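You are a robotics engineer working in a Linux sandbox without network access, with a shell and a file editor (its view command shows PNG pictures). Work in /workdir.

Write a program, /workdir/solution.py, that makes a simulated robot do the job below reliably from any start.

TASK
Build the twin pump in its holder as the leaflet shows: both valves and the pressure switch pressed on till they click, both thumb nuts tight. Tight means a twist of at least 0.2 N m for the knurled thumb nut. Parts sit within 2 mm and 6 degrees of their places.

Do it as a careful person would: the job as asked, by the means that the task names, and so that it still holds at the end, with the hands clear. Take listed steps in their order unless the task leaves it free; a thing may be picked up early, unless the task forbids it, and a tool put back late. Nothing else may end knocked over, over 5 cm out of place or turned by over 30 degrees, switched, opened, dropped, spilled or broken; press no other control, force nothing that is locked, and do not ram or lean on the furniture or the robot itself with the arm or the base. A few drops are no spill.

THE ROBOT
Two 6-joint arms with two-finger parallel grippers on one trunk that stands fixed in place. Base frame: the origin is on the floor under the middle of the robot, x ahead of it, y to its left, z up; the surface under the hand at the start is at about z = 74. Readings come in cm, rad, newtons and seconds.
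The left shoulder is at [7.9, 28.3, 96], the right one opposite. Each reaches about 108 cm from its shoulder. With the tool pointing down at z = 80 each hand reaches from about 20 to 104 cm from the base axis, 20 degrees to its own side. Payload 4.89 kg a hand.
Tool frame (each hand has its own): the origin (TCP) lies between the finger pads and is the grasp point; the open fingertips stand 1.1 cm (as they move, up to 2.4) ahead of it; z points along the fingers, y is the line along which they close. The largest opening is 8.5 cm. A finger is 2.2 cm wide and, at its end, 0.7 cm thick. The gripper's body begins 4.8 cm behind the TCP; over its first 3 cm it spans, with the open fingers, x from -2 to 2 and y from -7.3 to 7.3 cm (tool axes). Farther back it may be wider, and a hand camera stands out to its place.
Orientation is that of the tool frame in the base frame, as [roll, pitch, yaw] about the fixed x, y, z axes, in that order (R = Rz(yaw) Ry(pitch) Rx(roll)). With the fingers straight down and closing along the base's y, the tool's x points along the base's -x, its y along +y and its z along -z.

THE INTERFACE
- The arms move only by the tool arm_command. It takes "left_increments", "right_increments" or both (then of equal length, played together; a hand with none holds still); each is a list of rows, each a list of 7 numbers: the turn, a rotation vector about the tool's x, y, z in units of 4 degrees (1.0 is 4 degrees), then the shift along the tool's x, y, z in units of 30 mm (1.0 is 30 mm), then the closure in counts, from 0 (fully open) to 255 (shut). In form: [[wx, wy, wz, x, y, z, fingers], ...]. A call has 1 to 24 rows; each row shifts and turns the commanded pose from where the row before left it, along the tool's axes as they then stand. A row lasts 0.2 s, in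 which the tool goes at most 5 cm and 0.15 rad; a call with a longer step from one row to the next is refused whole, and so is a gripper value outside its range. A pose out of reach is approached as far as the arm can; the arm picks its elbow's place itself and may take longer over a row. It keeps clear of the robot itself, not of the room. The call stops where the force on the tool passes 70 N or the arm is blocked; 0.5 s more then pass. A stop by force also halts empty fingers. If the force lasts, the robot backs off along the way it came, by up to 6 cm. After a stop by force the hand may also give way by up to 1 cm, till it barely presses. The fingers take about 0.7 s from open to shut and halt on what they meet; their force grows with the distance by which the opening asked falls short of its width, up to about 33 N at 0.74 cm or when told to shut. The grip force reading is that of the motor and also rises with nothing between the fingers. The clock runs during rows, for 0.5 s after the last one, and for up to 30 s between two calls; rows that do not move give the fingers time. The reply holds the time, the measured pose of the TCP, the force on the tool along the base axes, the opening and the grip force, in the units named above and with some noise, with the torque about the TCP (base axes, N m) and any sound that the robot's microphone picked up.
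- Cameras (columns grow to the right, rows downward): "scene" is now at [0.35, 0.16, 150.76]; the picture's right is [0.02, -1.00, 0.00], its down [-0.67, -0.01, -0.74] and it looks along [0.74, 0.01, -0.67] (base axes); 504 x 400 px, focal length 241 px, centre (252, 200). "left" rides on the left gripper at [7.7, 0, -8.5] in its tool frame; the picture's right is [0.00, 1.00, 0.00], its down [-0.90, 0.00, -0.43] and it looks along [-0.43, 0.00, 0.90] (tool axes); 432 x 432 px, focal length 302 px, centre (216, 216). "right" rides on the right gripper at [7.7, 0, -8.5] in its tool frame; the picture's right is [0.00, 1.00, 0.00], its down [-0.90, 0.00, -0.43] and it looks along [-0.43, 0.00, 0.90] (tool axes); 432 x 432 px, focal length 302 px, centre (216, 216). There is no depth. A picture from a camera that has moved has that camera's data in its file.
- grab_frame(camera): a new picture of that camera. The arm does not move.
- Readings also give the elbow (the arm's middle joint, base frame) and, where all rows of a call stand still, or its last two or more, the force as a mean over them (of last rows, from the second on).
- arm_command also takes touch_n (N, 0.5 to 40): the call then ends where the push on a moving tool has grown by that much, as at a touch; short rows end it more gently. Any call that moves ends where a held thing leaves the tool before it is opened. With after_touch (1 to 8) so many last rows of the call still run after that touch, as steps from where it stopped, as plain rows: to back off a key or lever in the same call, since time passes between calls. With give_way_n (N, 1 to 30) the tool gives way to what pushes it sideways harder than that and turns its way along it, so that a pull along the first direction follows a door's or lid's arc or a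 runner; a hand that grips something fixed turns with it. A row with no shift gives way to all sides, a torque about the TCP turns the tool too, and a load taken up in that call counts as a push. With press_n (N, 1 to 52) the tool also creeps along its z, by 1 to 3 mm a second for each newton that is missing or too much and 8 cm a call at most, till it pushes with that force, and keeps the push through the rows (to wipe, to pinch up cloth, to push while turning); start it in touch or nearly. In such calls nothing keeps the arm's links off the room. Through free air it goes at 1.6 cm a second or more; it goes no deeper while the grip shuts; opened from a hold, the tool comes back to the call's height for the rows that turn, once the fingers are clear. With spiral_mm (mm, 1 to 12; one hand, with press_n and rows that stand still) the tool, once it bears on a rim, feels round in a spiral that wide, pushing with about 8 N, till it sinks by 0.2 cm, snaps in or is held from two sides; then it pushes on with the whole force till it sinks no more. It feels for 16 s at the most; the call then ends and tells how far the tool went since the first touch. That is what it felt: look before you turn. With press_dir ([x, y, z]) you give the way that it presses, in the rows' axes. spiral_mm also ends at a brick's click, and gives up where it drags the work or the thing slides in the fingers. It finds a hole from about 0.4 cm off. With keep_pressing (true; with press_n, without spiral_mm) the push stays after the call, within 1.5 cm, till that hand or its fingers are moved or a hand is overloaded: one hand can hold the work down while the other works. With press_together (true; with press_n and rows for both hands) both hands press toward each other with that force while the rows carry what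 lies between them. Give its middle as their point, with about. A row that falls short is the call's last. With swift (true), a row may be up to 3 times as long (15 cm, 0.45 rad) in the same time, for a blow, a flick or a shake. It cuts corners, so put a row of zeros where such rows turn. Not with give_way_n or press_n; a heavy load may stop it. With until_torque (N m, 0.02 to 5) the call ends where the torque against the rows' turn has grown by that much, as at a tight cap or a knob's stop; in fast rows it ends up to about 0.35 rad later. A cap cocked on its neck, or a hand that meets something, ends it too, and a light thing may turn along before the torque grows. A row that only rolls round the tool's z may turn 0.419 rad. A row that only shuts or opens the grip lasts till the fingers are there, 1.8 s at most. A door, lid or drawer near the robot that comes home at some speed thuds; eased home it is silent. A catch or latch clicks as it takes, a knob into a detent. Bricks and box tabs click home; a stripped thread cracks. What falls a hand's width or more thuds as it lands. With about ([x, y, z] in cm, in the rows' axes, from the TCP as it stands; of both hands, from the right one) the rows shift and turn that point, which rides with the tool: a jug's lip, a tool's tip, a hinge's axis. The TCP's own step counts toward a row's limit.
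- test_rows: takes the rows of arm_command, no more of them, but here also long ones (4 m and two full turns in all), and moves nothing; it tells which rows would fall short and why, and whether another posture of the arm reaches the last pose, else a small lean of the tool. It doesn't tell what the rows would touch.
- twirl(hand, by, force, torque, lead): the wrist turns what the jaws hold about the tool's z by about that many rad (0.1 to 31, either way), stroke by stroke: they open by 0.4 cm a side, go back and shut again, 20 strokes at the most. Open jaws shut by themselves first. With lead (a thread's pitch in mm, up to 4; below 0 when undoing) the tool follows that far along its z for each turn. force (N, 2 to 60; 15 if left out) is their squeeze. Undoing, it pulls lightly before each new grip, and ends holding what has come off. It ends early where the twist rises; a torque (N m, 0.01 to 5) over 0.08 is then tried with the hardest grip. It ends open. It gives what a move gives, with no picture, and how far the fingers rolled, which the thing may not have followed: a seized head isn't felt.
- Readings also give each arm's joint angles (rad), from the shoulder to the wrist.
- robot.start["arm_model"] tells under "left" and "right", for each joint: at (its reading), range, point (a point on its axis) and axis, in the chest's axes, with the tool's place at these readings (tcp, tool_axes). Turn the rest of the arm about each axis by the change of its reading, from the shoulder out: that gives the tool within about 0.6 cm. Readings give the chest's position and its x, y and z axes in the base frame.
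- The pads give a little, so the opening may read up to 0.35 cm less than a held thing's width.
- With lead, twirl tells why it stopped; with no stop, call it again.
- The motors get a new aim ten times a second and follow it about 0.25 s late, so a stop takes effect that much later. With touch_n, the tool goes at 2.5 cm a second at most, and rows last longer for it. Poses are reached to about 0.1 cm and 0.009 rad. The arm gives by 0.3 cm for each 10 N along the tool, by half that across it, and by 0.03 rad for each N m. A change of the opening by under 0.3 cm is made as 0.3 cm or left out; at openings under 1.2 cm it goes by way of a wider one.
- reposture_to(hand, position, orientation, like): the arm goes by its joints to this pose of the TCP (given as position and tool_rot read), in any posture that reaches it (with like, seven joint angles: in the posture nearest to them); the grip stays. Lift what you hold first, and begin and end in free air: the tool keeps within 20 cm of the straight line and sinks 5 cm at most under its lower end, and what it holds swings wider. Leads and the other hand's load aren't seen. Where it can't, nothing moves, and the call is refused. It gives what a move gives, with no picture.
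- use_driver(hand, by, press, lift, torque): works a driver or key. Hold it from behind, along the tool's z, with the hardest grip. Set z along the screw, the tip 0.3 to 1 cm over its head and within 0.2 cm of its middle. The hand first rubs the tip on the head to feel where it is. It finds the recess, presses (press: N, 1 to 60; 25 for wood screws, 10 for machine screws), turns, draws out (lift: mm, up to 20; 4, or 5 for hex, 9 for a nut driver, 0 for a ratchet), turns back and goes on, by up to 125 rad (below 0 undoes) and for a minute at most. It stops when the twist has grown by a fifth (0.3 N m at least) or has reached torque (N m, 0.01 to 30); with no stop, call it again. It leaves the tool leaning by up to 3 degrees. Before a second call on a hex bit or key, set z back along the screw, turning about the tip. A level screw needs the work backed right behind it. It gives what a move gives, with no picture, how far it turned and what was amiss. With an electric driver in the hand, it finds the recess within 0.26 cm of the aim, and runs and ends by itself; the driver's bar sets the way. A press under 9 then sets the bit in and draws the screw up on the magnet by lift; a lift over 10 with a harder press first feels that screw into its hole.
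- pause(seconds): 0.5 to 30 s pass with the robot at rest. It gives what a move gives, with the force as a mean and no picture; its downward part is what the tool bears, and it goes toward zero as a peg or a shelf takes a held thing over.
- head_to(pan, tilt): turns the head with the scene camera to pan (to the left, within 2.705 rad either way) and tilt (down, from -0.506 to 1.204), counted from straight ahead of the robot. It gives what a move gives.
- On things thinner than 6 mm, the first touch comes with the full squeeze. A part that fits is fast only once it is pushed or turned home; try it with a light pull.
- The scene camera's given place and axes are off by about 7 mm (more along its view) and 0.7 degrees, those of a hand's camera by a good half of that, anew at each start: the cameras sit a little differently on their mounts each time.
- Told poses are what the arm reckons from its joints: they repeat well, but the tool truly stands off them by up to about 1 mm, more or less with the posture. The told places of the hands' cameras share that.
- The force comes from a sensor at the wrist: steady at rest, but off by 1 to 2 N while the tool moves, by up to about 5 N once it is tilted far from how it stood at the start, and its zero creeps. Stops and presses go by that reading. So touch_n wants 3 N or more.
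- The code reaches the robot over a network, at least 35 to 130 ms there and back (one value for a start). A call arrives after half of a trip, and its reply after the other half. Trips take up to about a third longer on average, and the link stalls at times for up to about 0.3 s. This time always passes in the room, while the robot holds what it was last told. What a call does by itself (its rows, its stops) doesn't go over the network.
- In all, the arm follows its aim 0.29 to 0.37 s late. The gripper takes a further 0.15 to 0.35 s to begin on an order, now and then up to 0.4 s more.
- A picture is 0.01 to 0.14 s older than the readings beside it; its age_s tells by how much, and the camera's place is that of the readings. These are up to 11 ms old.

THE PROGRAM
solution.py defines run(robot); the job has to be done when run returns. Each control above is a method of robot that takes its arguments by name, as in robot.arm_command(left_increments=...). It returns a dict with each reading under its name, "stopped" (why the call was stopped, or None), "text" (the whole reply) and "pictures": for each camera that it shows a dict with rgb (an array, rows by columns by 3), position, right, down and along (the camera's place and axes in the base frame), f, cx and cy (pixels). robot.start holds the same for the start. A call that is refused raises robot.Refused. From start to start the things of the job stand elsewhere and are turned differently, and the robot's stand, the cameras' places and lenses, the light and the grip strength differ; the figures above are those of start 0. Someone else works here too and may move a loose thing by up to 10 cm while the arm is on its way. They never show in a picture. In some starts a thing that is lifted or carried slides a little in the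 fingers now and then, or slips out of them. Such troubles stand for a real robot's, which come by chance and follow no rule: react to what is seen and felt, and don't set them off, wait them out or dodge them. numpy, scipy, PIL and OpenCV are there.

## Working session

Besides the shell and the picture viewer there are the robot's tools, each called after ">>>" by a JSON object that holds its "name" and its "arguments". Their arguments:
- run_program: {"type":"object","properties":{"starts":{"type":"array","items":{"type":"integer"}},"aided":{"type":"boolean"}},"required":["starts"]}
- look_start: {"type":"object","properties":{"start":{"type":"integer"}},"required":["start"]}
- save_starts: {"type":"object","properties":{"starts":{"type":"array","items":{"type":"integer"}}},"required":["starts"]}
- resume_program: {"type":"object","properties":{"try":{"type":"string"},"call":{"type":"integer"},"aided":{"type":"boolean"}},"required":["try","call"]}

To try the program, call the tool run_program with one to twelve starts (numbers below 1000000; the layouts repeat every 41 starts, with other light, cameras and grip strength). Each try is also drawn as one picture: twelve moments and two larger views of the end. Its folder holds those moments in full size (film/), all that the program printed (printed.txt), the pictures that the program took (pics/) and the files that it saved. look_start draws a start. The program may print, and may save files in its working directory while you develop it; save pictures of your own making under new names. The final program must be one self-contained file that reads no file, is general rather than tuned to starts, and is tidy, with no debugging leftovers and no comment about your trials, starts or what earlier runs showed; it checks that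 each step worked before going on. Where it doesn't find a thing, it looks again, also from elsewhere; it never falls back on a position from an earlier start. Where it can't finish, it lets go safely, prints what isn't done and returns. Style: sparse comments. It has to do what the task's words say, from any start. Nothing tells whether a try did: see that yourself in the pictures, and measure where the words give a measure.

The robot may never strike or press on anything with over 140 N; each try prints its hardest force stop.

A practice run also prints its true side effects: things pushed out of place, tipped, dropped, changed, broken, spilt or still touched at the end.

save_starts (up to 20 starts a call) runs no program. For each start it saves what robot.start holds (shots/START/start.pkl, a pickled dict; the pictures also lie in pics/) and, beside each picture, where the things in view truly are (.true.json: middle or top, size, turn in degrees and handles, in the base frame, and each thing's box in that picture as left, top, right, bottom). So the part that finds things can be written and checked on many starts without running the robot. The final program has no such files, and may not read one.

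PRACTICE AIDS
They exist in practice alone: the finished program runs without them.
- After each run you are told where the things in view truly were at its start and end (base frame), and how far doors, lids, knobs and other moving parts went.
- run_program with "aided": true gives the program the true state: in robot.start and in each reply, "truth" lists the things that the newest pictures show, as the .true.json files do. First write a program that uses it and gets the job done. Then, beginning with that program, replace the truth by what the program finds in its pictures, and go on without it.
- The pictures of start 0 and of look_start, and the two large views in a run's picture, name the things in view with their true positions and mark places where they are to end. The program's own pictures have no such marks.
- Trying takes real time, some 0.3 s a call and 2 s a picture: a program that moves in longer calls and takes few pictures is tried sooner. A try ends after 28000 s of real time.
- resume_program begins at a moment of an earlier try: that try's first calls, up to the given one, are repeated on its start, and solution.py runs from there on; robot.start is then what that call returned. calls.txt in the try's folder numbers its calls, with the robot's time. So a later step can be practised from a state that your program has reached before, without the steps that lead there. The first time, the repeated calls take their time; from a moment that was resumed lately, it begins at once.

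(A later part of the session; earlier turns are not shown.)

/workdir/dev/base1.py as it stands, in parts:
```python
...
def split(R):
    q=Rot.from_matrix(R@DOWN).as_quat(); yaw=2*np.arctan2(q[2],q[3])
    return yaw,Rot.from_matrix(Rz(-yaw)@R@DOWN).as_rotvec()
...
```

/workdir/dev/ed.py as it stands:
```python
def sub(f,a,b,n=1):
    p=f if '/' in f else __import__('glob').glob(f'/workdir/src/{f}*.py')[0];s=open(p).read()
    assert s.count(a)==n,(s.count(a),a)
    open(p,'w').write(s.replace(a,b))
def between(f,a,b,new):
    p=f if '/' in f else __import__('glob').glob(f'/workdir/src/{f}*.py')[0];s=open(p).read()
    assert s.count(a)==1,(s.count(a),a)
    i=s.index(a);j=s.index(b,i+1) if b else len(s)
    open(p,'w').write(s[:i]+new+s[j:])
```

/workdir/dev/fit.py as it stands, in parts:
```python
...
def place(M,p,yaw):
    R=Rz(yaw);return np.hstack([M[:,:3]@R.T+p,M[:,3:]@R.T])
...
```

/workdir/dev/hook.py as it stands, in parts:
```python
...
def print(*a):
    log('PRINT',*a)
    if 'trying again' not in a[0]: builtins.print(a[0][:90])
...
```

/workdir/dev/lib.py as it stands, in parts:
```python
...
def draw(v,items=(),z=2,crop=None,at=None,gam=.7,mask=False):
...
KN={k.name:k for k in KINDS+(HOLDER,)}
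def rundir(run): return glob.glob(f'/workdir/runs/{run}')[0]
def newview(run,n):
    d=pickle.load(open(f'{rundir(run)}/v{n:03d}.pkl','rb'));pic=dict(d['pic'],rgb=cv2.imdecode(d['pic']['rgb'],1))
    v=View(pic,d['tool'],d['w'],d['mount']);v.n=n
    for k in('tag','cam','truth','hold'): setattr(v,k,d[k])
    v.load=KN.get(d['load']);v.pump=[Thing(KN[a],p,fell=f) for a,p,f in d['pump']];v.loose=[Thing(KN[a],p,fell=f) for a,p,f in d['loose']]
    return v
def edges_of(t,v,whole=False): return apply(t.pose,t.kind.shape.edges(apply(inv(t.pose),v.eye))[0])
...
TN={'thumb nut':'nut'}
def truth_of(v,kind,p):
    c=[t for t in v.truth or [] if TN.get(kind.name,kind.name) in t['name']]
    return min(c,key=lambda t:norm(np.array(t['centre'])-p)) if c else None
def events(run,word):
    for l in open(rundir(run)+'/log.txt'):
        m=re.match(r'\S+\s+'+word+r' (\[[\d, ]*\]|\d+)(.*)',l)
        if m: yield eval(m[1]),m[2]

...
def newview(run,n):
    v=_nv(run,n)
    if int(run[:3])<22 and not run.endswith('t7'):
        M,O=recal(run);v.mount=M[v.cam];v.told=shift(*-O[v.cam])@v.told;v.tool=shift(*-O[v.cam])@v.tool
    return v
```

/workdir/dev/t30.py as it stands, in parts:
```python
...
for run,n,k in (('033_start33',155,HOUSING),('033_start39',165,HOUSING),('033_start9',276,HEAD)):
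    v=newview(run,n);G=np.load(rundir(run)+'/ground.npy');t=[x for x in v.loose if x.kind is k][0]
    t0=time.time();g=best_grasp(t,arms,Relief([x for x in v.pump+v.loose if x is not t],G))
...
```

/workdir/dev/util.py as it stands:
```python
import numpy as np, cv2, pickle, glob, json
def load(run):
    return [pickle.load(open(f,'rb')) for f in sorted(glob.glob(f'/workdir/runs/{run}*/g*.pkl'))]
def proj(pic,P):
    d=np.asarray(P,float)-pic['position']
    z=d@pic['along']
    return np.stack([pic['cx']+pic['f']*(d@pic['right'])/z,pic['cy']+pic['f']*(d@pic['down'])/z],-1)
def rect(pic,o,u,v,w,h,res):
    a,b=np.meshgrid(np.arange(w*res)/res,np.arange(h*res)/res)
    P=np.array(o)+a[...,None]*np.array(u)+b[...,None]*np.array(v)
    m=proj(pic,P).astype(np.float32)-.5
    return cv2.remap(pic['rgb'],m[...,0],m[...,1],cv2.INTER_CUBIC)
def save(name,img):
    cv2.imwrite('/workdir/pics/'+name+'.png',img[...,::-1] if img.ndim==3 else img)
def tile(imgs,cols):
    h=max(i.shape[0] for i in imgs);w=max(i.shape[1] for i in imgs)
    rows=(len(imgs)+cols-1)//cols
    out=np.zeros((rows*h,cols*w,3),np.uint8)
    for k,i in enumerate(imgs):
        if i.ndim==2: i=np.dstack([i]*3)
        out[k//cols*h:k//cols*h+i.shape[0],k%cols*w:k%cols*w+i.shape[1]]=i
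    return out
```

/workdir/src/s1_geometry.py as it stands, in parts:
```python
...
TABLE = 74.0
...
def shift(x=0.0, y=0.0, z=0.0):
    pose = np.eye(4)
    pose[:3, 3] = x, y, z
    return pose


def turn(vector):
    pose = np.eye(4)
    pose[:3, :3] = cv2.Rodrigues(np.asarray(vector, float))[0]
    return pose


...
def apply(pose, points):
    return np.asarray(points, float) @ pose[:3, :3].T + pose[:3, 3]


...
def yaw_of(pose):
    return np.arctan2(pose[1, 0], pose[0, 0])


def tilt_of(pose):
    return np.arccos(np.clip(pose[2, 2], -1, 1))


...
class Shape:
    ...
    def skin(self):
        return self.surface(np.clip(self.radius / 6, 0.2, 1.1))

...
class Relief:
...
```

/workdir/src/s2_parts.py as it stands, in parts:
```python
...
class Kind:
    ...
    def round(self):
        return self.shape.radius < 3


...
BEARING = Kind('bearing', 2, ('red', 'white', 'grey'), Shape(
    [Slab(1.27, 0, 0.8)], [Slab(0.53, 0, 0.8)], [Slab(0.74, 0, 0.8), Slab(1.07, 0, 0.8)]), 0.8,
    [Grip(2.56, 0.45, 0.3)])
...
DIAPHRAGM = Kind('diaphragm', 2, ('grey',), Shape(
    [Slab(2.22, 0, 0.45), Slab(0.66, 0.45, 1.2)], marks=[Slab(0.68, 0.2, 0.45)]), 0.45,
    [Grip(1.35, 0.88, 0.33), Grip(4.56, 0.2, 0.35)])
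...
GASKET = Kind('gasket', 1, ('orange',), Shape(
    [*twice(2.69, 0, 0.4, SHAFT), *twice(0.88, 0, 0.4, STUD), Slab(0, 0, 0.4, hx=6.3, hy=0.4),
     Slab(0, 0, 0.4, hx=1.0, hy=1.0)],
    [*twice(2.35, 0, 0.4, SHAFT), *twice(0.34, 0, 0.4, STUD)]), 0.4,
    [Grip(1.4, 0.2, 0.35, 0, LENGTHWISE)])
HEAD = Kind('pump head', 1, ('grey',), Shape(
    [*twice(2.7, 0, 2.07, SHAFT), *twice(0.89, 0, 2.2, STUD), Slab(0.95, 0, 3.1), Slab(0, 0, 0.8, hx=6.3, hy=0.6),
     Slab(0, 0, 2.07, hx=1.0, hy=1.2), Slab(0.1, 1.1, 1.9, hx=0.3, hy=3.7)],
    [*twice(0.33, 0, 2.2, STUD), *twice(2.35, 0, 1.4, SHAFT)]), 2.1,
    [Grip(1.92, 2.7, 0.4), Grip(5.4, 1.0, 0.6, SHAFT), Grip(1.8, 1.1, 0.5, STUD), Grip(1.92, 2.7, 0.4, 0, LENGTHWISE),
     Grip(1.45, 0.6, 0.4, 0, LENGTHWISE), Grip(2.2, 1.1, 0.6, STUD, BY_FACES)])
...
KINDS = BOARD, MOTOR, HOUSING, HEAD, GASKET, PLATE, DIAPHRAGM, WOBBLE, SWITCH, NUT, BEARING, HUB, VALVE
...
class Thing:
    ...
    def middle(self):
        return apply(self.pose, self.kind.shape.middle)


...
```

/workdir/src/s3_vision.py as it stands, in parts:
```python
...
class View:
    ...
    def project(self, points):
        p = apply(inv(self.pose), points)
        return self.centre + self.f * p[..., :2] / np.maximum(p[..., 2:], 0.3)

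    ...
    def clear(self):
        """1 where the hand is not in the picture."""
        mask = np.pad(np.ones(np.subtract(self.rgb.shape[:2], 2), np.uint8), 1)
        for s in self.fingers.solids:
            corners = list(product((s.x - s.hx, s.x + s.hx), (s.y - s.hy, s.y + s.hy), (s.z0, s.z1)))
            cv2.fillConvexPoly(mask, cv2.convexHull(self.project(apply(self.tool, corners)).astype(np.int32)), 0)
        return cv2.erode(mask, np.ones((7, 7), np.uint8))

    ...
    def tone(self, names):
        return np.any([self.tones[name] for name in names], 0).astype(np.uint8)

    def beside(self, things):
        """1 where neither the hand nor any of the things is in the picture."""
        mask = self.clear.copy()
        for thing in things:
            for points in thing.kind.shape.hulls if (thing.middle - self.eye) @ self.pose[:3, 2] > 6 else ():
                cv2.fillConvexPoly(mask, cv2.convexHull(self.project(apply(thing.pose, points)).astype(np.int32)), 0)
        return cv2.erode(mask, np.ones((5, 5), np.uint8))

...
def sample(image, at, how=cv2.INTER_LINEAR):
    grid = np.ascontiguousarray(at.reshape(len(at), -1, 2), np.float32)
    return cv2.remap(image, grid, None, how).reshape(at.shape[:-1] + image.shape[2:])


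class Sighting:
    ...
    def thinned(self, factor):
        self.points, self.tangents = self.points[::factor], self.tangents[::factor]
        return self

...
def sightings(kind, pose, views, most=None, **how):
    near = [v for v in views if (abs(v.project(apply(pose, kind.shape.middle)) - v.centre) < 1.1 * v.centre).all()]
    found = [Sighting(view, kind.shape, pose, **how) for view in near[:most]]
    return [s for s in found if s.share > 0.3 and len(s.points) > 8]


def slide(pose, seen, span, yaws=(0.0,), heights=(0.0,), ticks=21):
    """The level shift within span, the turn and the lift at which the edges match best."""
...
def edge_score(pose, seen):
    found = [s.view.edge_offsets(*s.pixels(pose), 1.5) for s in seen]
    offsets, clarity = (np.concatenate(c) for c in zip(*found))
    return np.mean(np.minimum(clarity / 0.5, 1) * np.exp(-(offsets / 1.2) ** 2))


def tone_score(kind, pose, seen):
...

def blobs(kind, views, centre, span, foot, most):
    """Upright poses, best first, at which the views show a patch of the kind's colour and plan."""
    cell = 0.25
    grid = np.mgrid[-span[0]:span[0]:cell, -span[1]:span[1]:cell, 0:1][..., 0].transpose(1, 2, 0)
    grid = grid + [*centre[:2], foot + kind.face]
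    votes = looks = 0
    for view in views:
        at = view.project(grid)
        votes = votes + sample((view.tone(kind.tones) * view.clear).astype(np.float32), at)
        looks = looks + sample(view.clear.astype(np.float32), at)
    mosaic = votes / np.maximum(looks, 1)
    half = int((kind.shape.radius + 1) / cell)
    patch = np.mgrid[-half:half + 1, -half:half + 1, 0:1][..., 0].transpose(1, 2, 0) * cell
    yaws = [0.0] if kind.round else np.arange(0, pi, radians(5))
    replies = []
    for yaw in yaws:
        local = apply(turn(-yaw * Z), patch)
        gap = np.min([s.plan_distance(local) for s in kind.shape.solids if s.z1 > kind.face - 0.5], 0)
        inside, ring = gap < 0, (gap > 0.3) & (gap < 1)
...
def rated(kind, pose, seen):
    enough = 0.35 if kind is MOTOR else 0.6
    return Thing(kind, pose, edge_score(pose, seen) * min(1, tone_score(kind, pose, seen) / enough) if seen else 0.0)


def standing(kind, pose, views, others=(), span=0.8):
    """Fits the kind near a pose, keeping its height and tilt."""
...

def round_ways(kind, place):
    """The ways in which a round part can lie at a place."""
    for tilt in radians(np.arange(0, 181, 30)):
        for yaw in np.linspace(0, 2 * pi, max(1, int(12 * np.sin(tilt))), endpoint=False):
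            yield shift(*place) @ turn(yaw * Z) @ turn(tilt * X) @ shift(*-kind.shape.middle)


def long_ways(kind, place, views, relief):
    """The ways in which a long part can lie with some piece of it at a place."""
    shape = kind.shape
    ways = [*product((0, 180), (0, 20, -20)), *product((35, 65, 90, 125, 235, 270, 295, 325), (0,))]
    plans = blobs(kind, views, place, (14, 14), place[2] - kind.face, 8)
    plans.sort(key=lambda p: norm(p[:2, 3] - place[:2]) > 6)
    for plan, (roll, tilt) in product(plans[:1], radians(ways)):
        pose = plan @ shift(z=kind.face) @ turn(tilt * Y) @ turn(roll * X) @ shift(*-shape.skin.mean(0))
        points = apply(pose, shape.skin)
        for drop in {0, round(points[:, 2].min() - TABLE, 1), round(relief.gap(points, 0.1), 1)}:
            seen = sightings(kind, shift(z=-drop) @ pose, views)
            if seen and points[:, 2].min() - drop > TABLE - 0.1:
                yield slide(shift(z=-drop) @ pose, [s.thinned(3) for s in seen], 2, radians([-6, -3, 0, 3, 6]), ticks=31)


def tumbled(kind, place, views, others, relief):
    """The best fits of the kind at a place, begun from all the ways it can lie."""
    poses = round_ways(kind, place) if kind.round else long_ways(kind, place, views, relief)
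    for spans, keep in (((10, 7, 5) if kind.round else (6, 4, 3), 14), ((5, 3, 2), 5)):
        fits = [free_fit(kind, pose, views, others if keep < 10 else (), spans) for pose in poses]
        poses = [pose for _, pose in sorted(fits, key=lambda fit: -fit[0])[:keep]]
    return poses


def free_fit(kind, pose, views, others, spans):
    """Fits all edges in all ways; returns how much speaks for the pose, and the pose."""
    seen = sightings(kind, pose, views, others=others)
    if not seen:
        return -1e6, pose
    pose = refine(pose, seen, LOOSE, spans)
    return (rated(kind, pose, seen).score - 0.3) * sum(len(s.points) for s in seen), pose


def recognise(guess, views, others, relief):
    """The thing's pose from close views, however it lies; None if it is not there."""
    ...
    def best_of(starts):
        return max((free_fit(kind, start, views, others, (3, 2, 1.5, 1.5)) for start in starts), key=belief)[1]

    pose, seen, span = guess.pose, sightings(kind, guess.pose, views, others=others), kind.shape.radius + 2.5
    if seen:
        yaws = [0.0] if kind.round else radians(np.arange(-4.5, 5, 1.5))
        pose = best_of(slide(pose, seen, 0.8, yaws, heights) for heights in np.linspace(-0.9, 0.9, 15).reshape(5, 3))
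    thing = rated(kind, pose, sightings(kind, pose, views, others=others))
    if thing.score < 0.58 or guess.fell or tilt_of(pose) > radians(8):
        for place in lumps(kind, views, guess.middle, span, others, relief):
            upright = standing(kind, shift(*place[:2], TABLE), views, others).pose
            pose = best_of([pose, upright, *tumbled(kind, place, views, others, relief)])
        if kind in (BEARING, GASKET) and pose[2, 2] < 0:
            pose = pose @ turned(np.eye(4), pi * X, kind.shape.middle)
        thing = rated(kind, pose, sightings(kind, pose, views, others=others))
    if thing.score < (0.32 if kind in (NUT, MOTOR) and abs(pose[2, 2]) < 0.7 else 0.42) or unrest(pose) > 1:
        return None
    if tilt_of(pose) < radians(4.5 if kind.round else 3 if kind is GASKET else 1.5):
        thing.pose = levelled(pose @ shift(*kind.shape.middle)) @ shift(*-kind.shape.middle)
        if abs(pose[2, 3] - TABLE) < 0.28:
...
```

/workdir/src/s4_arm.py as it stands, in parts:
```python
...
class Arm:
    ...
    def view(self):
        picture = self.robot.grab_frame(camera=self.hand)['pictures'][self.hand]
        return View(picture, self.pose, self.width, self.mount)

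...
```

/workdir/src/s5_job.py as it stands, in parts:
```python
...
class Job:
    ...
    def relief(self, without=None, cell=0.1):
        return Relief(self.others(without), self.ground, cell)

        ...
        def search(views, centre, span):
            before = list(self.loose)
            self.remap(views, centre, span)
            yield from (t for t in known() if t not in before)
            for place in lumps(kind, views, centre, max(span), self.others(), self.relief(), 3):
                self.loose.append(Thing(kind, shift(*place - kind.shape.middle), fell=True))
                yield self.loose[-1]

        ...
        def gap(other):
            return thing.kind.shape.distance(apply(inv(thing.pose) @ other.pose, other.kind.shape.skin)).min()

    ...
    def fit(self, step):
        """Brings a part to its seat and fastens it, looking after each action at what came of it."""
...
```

View /workdir/pics/t.png

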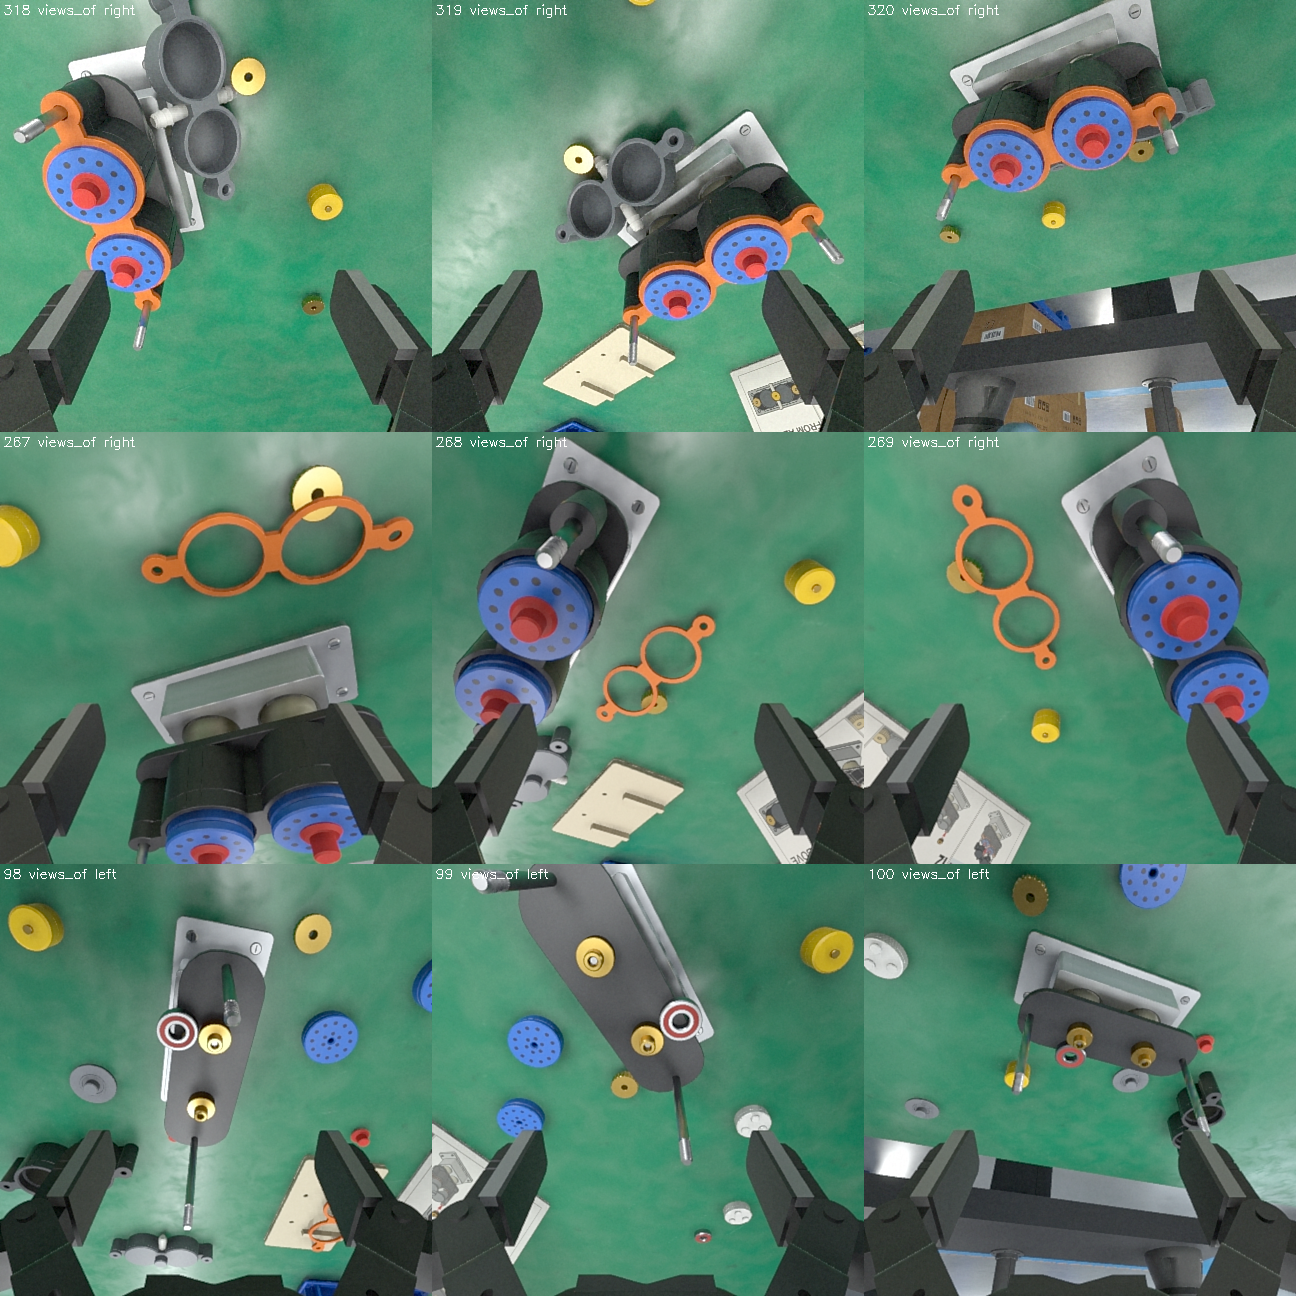

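```bash
cd /workdir/dev && cat > t32.py <<'EOF'
from lib import *
import lib
C=[('033_start2',[318,319,320],HEAD),('033_start2',[324,325,326],HEAD),('033_start2',[327,328,329],HEAD),('033_start24',[267,268,269],GASKET),('033_start24',[273,274,275],GASKET),('033_start24',[276,277,278],GASKET),('033_start36',[98,99,100],BEARING),('033_start8',[149,150,151],DIAPHRAGM)]
ff,lu,bl=lib.free_fit,lib.lumps,lib.blobs
def free(kind,pose,views,others,spans):
    r=ff(kind,pose,views,others,spans)
    if len(spans)==4: print('  ',round(r[0],1),apply(r[1],kind.shape.middle),round(np.degrees(yaw_of(r[1]))),round(np.degrees(tilt_of(r[1]))),round(rated(kind,r[1],sightings(kind,r[1],views,others=others)).score,2))
    return r
def lum(*a):
    r=lu(*a);print('  lumps',r);return r
def blo(*a):
    r=bl(*a);print('  blobs',[(p[:3,3].round(1),round(np.degrees(yaw_of(p)))) for p in r]);return r
if 'q' not in sys.argv: lib.free_fit=free;lib.lumps=lum;lib.blobs=blo
ims=[]
for i in [int(a) for a in sys.argv[1:] if a.isdigit()] or range(len(C)):
    run,ns,k=C[i]
    V=[newview(run,n) for n in ns];G=np.load(rundir(run)+'/ground.npy')
    g=[x for x in V[0].loose if x.kind is k and x.fell][-1];oth=[x for x in V[0].pump+V[0].loose if x is not g]
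    t=truth_of(V[0],k,g.middle);print(i,run,k.name,'guess',g.middle,t and (t['centre'],t['yaw'],t['tilt']))
    t0=time.time();r=recognise(g,V,oth,Relief(oth,G));print('  =>',r and (r.middle,round(np.degrees(tilt_of(r.pose))),round(r.score,2)),round(time.time()-t0,1))
    ims+=[draw(v,[edges_of(r,v)] if r else [],z=1) for v in V]
save('t',tile(ims,3))
EOF
python3 t32.py 0 1 3 4 6
```

```text
0 033_start2 pump head guess [63.105 -4.949 81.609] ([64.3, -9.1, 76.4], -87.0, 140)
   -309.3 [62.272 -5.234 80.911] 90 1 0.05
   -291.0 [62.522 -5.137 81.006] 88 0 0.07
   -248.7 [63.859 -5.735 81.596] 89 3 0.09
   -294.7 [62.394 -5.154 81.909] 90 1 0.07
   -318.3 [62.422 -5.393 82.255] 91 1 0.06
  lumps [array([ 64.335, -14.519,  77.2  ])]
  blobs [(array([65.3, -1.3, 75.1]), 105), (array([ 78.1, -25. ,  75.1]), 80), (array([ 64.8, -11.8,  75.1]), 65), (array([64.1, -6.3, 75.1]), 65), (array([65.8, -4. , 75.1]), 80), (array([ 78.1, -22.5,  75.1]), 90), (array([63.6, -9.5, 75.1]), 100), (array([ 77.8, -27.8,  75.1]), 100)]
   -239.6 [63.896 -5.731 81.56 ] 89 2 0.1
   -215.9 [ 64.259 -14.751  75.559] 4 1 0.06
   -71.5 [64.111 -9.778 76.577] 73 31 0.22
   -106.1 [64.496 -9.471 77.669] 73 23 0.17
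   -110.8 [66.337 -9.558 77.826] 71 95 0.17
   -118.9 [ 64.475 -10.287  77.651] 61 21 0.15
   -138.8 [63.73  -9.897 75.367] 64 5 0.12
  => None 11.9
1 033_start2 pump head guess [ 64.305 -11.249  75.1  ] ([64.3, -9.1, 76.4], -87.0, 140)
   -187.5 [ 64.064 -11.12   74.535] 4 1 0.12
   -185.4 [ 64.078 -11.125  74.58 ] 4 0 0.12
   -238.4 [ 63.925 -11.363  75.229] -1 1 0.09
   -207.8 [ 64.141 -10.966  75.401] 1 0 0.11
   -212.4 [ 63.628 -10.593  75.891] 4 1 0.09
  lumps [array([ 64.335, -15.419,  76.3  ])]
  blobs [(array([ 67.1, -11.9,  74.2]), 35), (array([66.1, -9.4, 74.2]), 140), (array([65.1, -4.2, 74.2]), 60), (array([ 69.6, -11.7,  74.2]), 35), (array([ 65.6, -13.9,  74.2]), 30), (array([63.6, -9.2, 74.2]), 95), (array([ 63.8, -11.9,  74.2]), 90), (array([69.1, -9.2, 74.2]), 100)]
   -211.3 [ 63.66  -10.602  75.891] 4 1 0.09
   -315.6 [ 63.932 -15.907  75.337] 6 2 0.04
   -50.9 [ 67.853 -13.599  91.493] 30 90 0.04
   -63.0 [66.173 -9.991 76.97 ] 33 28 0.23
   -67.6 [ 67.114 -10.244  76.703] 39 35 0.21
   -75.0 [ 68.006 -11.349  91.395] 32 65 0.07
   -87.6 [ 66.248 -10.333  76.505] 37 4 0.2
  => None 9.9
3 033_start24 gasket guess [81.66  -4.948 74.21 ] ([84.7, -9.7, 75.0], -101.0, 17)
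   -432.7 [80.782 -5.728 73.126] 86 5 0.02
   -434.0 [81.116 -5.812 73.952] 86 2 0.03
   -447.5 [81.027 -5.372 74.492] 86 2 0.02
   -447.1 [81.028 -5.371 74.497] 86 2 0.02
   -444.3 [80.967 -5.465 75.085] 85 2 0.02
  lumps [array([85.9  , -3.708, 75.1  ])]
  blobs [(array([84.6, -9.7, 74.7]), 80), (array([ 84.6, -15.2,  74.7]), 100), (array([84.9, -4.2, 74.7]), 95), (array([ 82.1, -14.5,  74.7]), 50), (array([ 86.6, -13.7,  74.7]), 150), (array([ 81.6, -11. ,  74.7]), 150), (array([82.9, -5.7, 74.7]), 150), (array([87.1, -9.2, 74.7]), 130)]
   -444.2 [80.969 -5.452 75.095] 85 2 0.02
   -396.4 [85.421 -2.895 74.263] -5 4 0.04
   -117.0 [85.083 -4.147 74.842] 92 162 0.23
   -111.2 [85.079 -4.148 74.842] 92 18 0.23
   -116.6 [85.085 -4.147 74.841] 92 162 0.23
   -159.3 [85.199 -4.149 74.781] 91 14 0.2
   -227.5 [84.921 -4.193 74.489] 97 6 0.15
  => None 10.6
4 033_start24 gasket guess [85.86  -3.748 75.1  ] ([84.7, -9.7, 75.0], -101.0, 17)
   -428.6 [85.53  -2.981 74.357] 3 1 0.03
   -430.5 [85.777 -3.026 74.789] -2 2 0.03
   -429.1 [85.7   -3.071 75.259] -3 2 0.03
   -429.5 [85.771 -3.055 75.504] -5 7 0.03
   -437.8 [86.581 -4.603 75.783] 5 5 0.02
  lumps [array([85.9  , -3.708, 75.1  ])]
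  blobs [(array([84.6, -9.7, 74.7]), 80), (array([ 84.4, -15. ,  74.7]), 95), (array([85.4, -4.2, 74.7]), 90), (array([87.1, -9.2, 74.7]), 130), (array([83.1, -5.5, 74.7]), 145), (array([ 86.6, -13.2,  74.7]), 60), (array([ 81.9, -11. ,  74.7]), 150), (array([82.6, -8.2, 74.7]), 25)]
   -428.3 [85.527 -2.992 74.354] 3 2 0.03
   -437.6 [86.462 -3.001 74.168] -8 5 0.02
   -180.3 [85.043 -4.085 75.072] 92 166 0.19
   -118.6 [85.172 -4.142 74.947] 91 162 0.23
   -133.3 [85.173 -4.154 74.937] 91 16 0.21
   -184.5 [85.035 -4.091 75.061] 92 13 0.18
   -218.8 [84.817 -4.149 75.46 ] 96 26 0.16
  => None 10.8
6 033_start36 bearing guess [69.557  7.743 83.353] ([67.2, 7.7, 81.5], -150.0, 0)
   -69.0 [69.853  7.702 82.401] 106 11 0.16
   -62.6 [69.284  8.073 83.065] 86 5 0.18
   -55.7 [69.265  8.297 83.533] 122 3 0.2
   -45.7 [69.607  8.451 83.94 ] 81 6 0.22
   -41.4 [69.55   8.634 84.238] 97 7 0.22
  lumps [array([66.387,  7.573, 81.7  ])]
   -47.4 [69.576  8.651 84.259] 103 9 0.21
   -1000000.0 [67.207  8.005 74.4  ] 1 0 0.0
   90.8 [66.175  7.663 81.094] -91 92 0.48
   92.5 [66.175  7.661 81.094] 89 89 0.48
   41.6 [66.857  7.601 81.538] 97 22 0.38
   43.9 [66.484  7.412 81.117] 109 80 0.39
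   39.5 [66.467  7.433 81.125] -76 99 0.38
  => (array([66.175,  7.661, 81.094]), 89, np.float64(0.48)) 2.5
```

```bash
cd /workdir/dev && cat > t33.py <<'EOF'
# benchmark of all 'fell' recognitions in runs: usage t33.py 033 [k=name] [round|long] [hard]
from lib import *
from multiprocessing import Pool
cv2.setNumThreads(1)
ONLY=[a[2:] for a in sys.argv if a[:2]=='k=']
def one(c):
    run,ns,kn=c;k=KN[kn];V=[newview(run,n) for n in ns];G=np.load(rundir(run)+'/ground.npy')
    c=[x for x in V[0].loose if x.kind is k and x.fell]
    g=min(c,key=lambda x:sum(norm(v.project(x.middle)-[216,184]) for v in V));oth=[x for x in V[0].pump+V[0].loose if x is not g]
    t0=time.time();r=recognise(g,V,oth,Relief(oth,G));dt=time.time()-t0
    T=[t for v in V for t in v.truth or [] if TN.get(k.name,k.name) in t['name']]
    T=[t for t in T if not any(o.kind is k and norm(o.middle-t['centre'])<.7 for o in oth)] or T
    t=min(T,key=lambda t:norm((np.array(t['centre'])-(r or g).middle)[:2])) if T else None
    near=t and norm((np.array(t['centre'])-g.middle)[:2])<k.shape.radius+2
    if r:
        e=norm(r.middle-t['centre']) if t else 99;a=abs(np.degrees(tilt_of(r.pose))-t['tilt']) if t else 0
        if k in(BEARING,GASKET) and t: a=min(a,abs(np.degrees(tilt_of(r.pose))-180+t['tilt']))
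        s='ok' if e<.45 and a<12 else 'WRONG'
    else: s='MISS' if near else 'none'
    if s.isupper(): print(s,run,ns,kn,r and (r.middle.round(1),round(np.degrees(tilt_of(r.pose))),round(r.score,2)),t and (t['centre'],t['tilt']),'guess',g.middle.round(1),flush=True)
    return s,dt
C=[]
for d in sorted(glob.glob(f'/workdir/runs/{sys.argv[1]}*')):
    run=d.split('/')[-1];cnt={}
    for ns,rest in events(run,'seen'):
        k=next(k for k in KINDS if rest.strip().startswith(k.name))
        if ' fell' not in rest or (ONLY and not any(o in k.name for o in ONLY)) or ('round' in sys.argv and not k.round) or ('long' in sys.argv and k.round): continue
        if 'hard' in sys.argv and re.search(r' 74.0 y\S+ t0$',rest) and 'None' not in rest: continue
        key=rest.split('TRUE')[-1];cnt[key]=cnt.get(key,0)+1
        if cnt[key]<=3: C.append((run,ns,k.name))
print(len(C),flush=True)
R=Pool(2).map(one,C,1)
from collections import Counter
print(Counter(s for s,_ in R),np.mean([t for _,t in R]))
EOF
time python3 t33.py 033 round hard; time python3 t33.py 033 long hard
```

```text
67
WRONG 033_start16 [40, 41, 42] pressure switch (array([78. , 24. , 75.3]), 0, np.float64(0.88)) None guess [78.  24.  75.3]
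WRONG 033_start16 [319, 320, 321] thumb nut (array([83.2, -0.5, 74.8]), 180, np.float64(0.72)) None guess [83.2 -0.6 74.7]
WRONG 033_start36 [98, 99, 100] bearing (array([66.2,  7.7, 81.1]), 89, np.float64(0.48)) ([67.2, 7.7, 81.5], 0) guess [69.6  7.7 83.4]
WRONG 033_start8 [149, 150, 151] diaphragm (array([69.7, -2.8, 85. ]), 0, np.float64(0.45)) ([63.3, -2.7, 74.6], 0) guess [69.6 -2.8 85.4]
Counter({'none': 41, 'ok': 22, 'WRONG': 4}) 1.1048230270841228
42
MISS 033_start2 [324, 325, 326] pump head None ([64.3, -9.1, 76.4], 140) guess [ 64.3 -11.2  75.1]
MISS 033_start2 [318, 319, 320] pump head None ([64.3, -9.1, 76.4], 140) guess [63.1 -4.9 81.6]
MISS 033_start24 [267, 268, 269] gasket None ([84.7, -9.7, 75.0], 17) guess [81.7 -4.9 74.2]
MISS 033_start24 [273, 274, 275] gasket None ([84.7, -9.7, 75.0], 17) guess [85.9 -3.7 75.1]
MISS 033_start24 [276, 277, 278] gasket None ([84.7, -9.7, 75.0], 17) guess [ 83.5 -15.7  75.1]
MISS 033_start6 [264, 265, 266] gasket None ([75.2, -9.3, 74.6], 171) guess [76.5 -9.9 74.2]
MISS 033_start6 [275, 276, 277] gasket None ([73.7, -8.9, 76.4], 60) guess [72.6 -3.2 85.7]
MISS 033_start6 [281, 282, 283] gasket None ([73.7, -8.9, 76.4], 60) guess [73.8 -2.9 76.3]
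MISS 033_start6 [284, 285, 286] gasket None ([73.7, -8.9, 76.4], 60) guess [ 73.8 -15.2  76.3]
MISS 033_start8 [238, 239, 240] gasket None ([84.1, -11.1, 74.7], 5) guess [81.  -6.6 74.2]
WRONG 033_start8 [255, 256, 257] gasket (array([81.9, 14.1, 74.2]), 0, np.float64(0.67)) None guess [81.9 14.1 74.2]
MISS 033_start8 [260, 261, 262] gasket None ([76.6, 16.4, 74.2], 0) guess [79.1  7.1 76.3]
Counter({'ok': 23, 'MISS': 11, 'none': 7, 'WRONG': 1}) 9.53857680161794
real	0m38.057s
user	1m13.590s
sys	0m1.159s

real	3m22.631s
user	6m23.254s
sys	0m14.235s
```

```bash
cd /workdir/dev && python3 - <<'EOF'
from ed import *
sub('s3',"def blobs(kind, views, centre, span, foot, most):","def blobs(kind, views, centre, span, foot, most, others=()):")
sub('s3',"""        at = view.project(grid)
        votes = votes + sample((view.tone(kind.tones) * view.clear).astype(np.float32), at)
        looks = looks + sample(view.clear.astype(np.float32), at)
    mosaic""","""        at, free = view.project(grid), view.beside(others) if others else view.clear
        weight = (0.85 * free + 0.15 * view.clear).astype(np.float32)
        votes, looks = votes + sample(view.tone(kind.tones) * weight, at), looks + sample(weight, at)
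    mosaic""")
between('s3',"def round_ways(","def free_fit(",'''def round_ways(kind, place):
    """The ways in which a round part can lie at a place."""
    for tilt in radians(np.arange(0, 181, 30)):
        for yaw in np.linspace(0, 2 * pi, max(1, int(12 * np.sin(tilt))), endpoint=False):
            yield shift(*place) @ turn(yaw * Z) @ turn(tilt * X) @ shift(*-kind.shape.middle)


def long_ways(kind, place, views, others, relief):
    """The ways in which a long part can lie with some piece of it at a place."""
    shape = kind.shape
    rolls = (15, 35, 60, 90, 120, 145, 165) + (195, 215, 240, 270, 300, 325, 345) * (kind is not GASKET)
    ways = [*product((0, 180), (0, 20, -20)), *product(rolls, (0,))]
    plans = blobs(kind, views, place, (14, 14), place[2] - kind.face, 8, () if kind is GASKET else others)
    plans.sort(key=lambda p: norm(p[:2, 3] - place[:2]) > shape.radius)
    for plan, (roll, tilt) in product(plans[:2], radians(ways)):
        pose = plan @ shift(z=kind.face) @ turn(tilt * Y) @ turn(roll * X) @ shift(*-shape.skin.mean(0))
        points = apply(pose, shape.skin)
        for drop in {0, round(points[:, 2].min() - TABLE, 1), round(relief.gap(points, 0.1), 1)}:
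            seen = sightings(kind, shift(z=-drop) @ pose, views)
            if seen and points[:, 2].min() - drop > TABLE - 0.1:
                yield slide(shift(z=-drop) @ pose, [s.thinned(3) for s in seen], 2, radians([-6, -3, 0, 3, 6]), ticks=31)


def tumbled(kind, place, views, others, relief):
    """The best fits of the kind at a place, begun from all the ways it can lie."""
    poses = round_ways(kind, place) if kind.round else long_ways(kind, place, views, others, relief)
    for spans, keep in (((10, 7, 5) if kind.round else (6, 4, 3), 14), ((5, 3, 2), 5)):
        fits = [free_fit(kind, pose, views, others if keep < 10 else (), spans) for pose in poses]
        poses = [pose for _, pose in sorted(fits, key=lambda fit: -fit[0])[:keep]]
    return poses


''')
sub('s3',"""            upright = standing(kind, shift(*place[:2], TABLE), views, others).pose
            pose = best_of([pose, upright, *tumbled(kind, place, views, others, relief)])""",
"""            feet = [TABLE, *place[2] - kind.shape.middle[2] + np.array([-0.4, 0, 0.4])]
            upright = [standing(kind, shift(*place[:2], foot), views, others, 1.2).pose for foot in feet]
            pose = best_of([pose, *upright, *tumbled(kind, place, views, others, relief)])""")
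EOF
time python3 t33.py 033 round hard; time python3 t33.py 033 long hard
```

```text
67
WRONG 033_start16 [40, 41, 42] pressure switch (array([78. , 24. , 75.3]), 0, np.float64(0.88)) None guess [78.  24.  75.3]
WRONG 033_start16 [319, 320, 321] thumb nut (array([83.2, -0.5, 74.8]), 180, np.float64(0.72)) None guess [83.2 -0.6 74.7]
WRONG 033_start8 [149, 150, 151] diaphragm (array([69.7, -2.8, 85. ]), 0, np.float64(0.45)) ([63.3, -2.7, 74.6], 0) guess [69.6 -2.8 85.4]
Counter({'none': 39, 'ok': 25, 'WRONG': 3}) 1.072539866860233
42
WRONG 033_start2 [318, 319, 320] pump head (array([63.6, -9.1, 77.1]), 40, np.float64(0.48)) ([64.3, -9.1, 76.4], 140) guess [63.1 -4.9 81.6]
WRONG 033_start2 [324, 325, 326] pump head (array([63.6, -9.1, 77.1]), 40, np.float64(0.5)) ([64.3, -9.1, 76.4], 140) guess [ 64.3 -11.2  75.1]
WRONG 033_start8 [255, 256, 257] gasket (array([81.9, 14.1, 74.2]), 0, np.float64(0.67)) None guess [81.9 14.1 74.2]
Counter({'ok': 34, 'none': 5, 'WRONG': 3}) 16.145792802174885
real	0m36.771s
user	1m11.604s
sys	0m0.974s

real	5m46.810s
user	10m57.348s
sys	0m15.439s
```

```bash
cd /workdir/dev && python3 t32.py 0 1; cat > t34.py <<'EOF'
from lib import *
ims=[]
for run,ns in (('033_start2',[318,319,320]),('033_start2',[324,325,326])):
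  k=HEAD;V=[newview(run,n) for n in ns];oth=[x for x in V[0].pump+V[0].loose if x.kind is not k]
  best=None
  for roll in(140,-140):
    T=shift(64.3,-9.1,76.4)@turn(radians(-87)*Z)@turn(radians(roll)*X)@shift(*-k.shape.middle)
    s,T=free_fit(k,T,V,oth,(5,3,2));s,T=free_fit(k,T,V,oth,(3,2,1.5,1.5));se=sightings(k,T,V,others=oth)
    print(roll,s,apply(T,k.shape.middle),np.degrees(tilt_of(T)),edge_score(T,se),tone_score(k,T,se),[len(x.points) for x in se])
    if not best or s>best[0]: best=s,T
  ims+=[draw(v,[edges_of(Thing(k,best[1]),v)],z=3,crop=640,at=np.array([64.3,-9.1,76.4])) for v in V]
save('t',tile(ims,3))
EOF
python3 t34.py
```

```text
0 033_start2 pump head guess [63.105 -4.949 81.609] ([64.3, -9.1, 76.4], -87.0, 140)
   -309.3 [62.272 -5.234 80.911] 90 1 0.05
   -291.0 [62.522 -5.137 81.006] 88 0 0.07
   -248.7 [63.859 -5.735 81.596] 89 3 0.09
   -294.7 [62.394 -5.154 81.909] 90 1 0.07
   -318.3 [62.422 -5.393 82.255] 91 1 0.06
  lumps [array([ 64.335, -14.519,  77.2  ])]
  blobs [(array([63.6, -9. , 75.1]), 95), (array([63.8, -6. , 75.1]), 65), (array([ 63.6, -11.5,  75.1]), 110), (array([64.3, -0.8, 75.1]), 90), (array([64.3, -3.3, 75.1]), 115), (array([ 64.6, -14. ,  75.1]), 120), (array([61.3, -7.8, 75.1]), 0), (array([66.1, -9.5, 75.1]), 145)]
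   -239.6 [63.896 -5.731 81.56 ] 89 2 0.1
   -215.9 [ 64.259 -14.751  75.559] 4 1 0.06
   -202.4 [ 65.158 -14.598  76.894] 3 6 0.07
   -242.9 [ 65.327 -15.322  77.216] -2 4 0.04
   -237.6 [ 64.546 -14.971  77.698] 6 1 0.05
   353.0 [64.242 -9.046 76.255] 93 140 0.6
   352.3 [64.243 -9.046 76.255] 93 140 0.6
   182.5 [63.566 -9.129 77.053] 93 40 0.48
   149.5 [63.657 -9.122 76.9  ] 93 42 0.45
   63.2 [63.73  -9.12  76.576] 92 52 0.36
  => (array([63.566, -9.129, 77.053]), 40, np.float64(0.48)) 22.4
1 033_start2 pump head guess [ 64.305 -11.249  75.1  ] ([64.3, -9.1, 76.4], -87.0, 140)
   -187.5 [ 64.064 -11.12   74.535] 4 1 0.12
   -185.4 [ 64.078 -11.125  74.58 ] 4 0 0.12
   -238.4 [ 63.925 -11.363  75.229] -1 1 0.09
   -207.8 [ 64.141 -10.966  75.401] 1 0 0.11
   -212.4 [ 63.628 -10.593  75.891] 4 1 0.09
  lumps [array([ 64.335, -15.419,  76.3  ])]
  blobs [(array([63.6, -9.2, 74.2]), 95), (array([ 63.8, -11.9,  74.2]), 90), (array([ 67.1, -12.9,  74.2]), 15), (array([64.1, -4.7, 74.2]), 65), (array([66.1, -9.7, 74.2]), 135), (array([62.6, -6.7, 74.2]), 115), (array([ 64.3, -14.4,  74.2]), 115), (array([63.6, -2.2, 74.2]), 80)]
   -211.3 [ 63.66  -10.602  75.891] 4 1 0.09
   -313.9 [ 63.92  -15.897  75.38 ] 5 1 0.04
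   -321.5 [ 64.011 -15.804  75.789] 7 2 0.04
   -358.5 [ 63.322 -16.354  76.209] -4 2 0.03
   -314.6 [ 65.039 -14.978  76.781] -6 1 0.05
   487.4 [64.253 -9.078 76.346] 94 139 0.64
   472.8 [64.257 -9.081 76.353] 93 139 0.64
   487.4 [64.257 -9.091 76.362] 93 139 0.64
   342.7 [64.277 -9.06  76.261] 93 142 0.56
   256.0 [63.6   -9.137 77.104] 93 40 0.5
  => (array([63.6  , -9.137, 77.104]), 40, np.float64(0.5)) 19.9
140 -85.29883968022166 [64.139 -8.982 76.245] 140.92507908989046 0.21928612687353716 0.647887323943662 [408, 466, 190]
-140 352.1452923943268 [64.24  -9.046 76.258] 140.54216053861455 0.6034515144207282 0.8297872340425532 [432, 506, 225]
140 -110.26191363960186 [64.308 -9.056 76.199] 144.16330784599373 0.21408958279039628 0.6263736263736264 [474, 416, 427]
-140 489.4123150666026 [64.258 -9.077 76.341] 139.31522964435652 0.6408337243736468 0.8176795580110497 [486, 473, 478]
```

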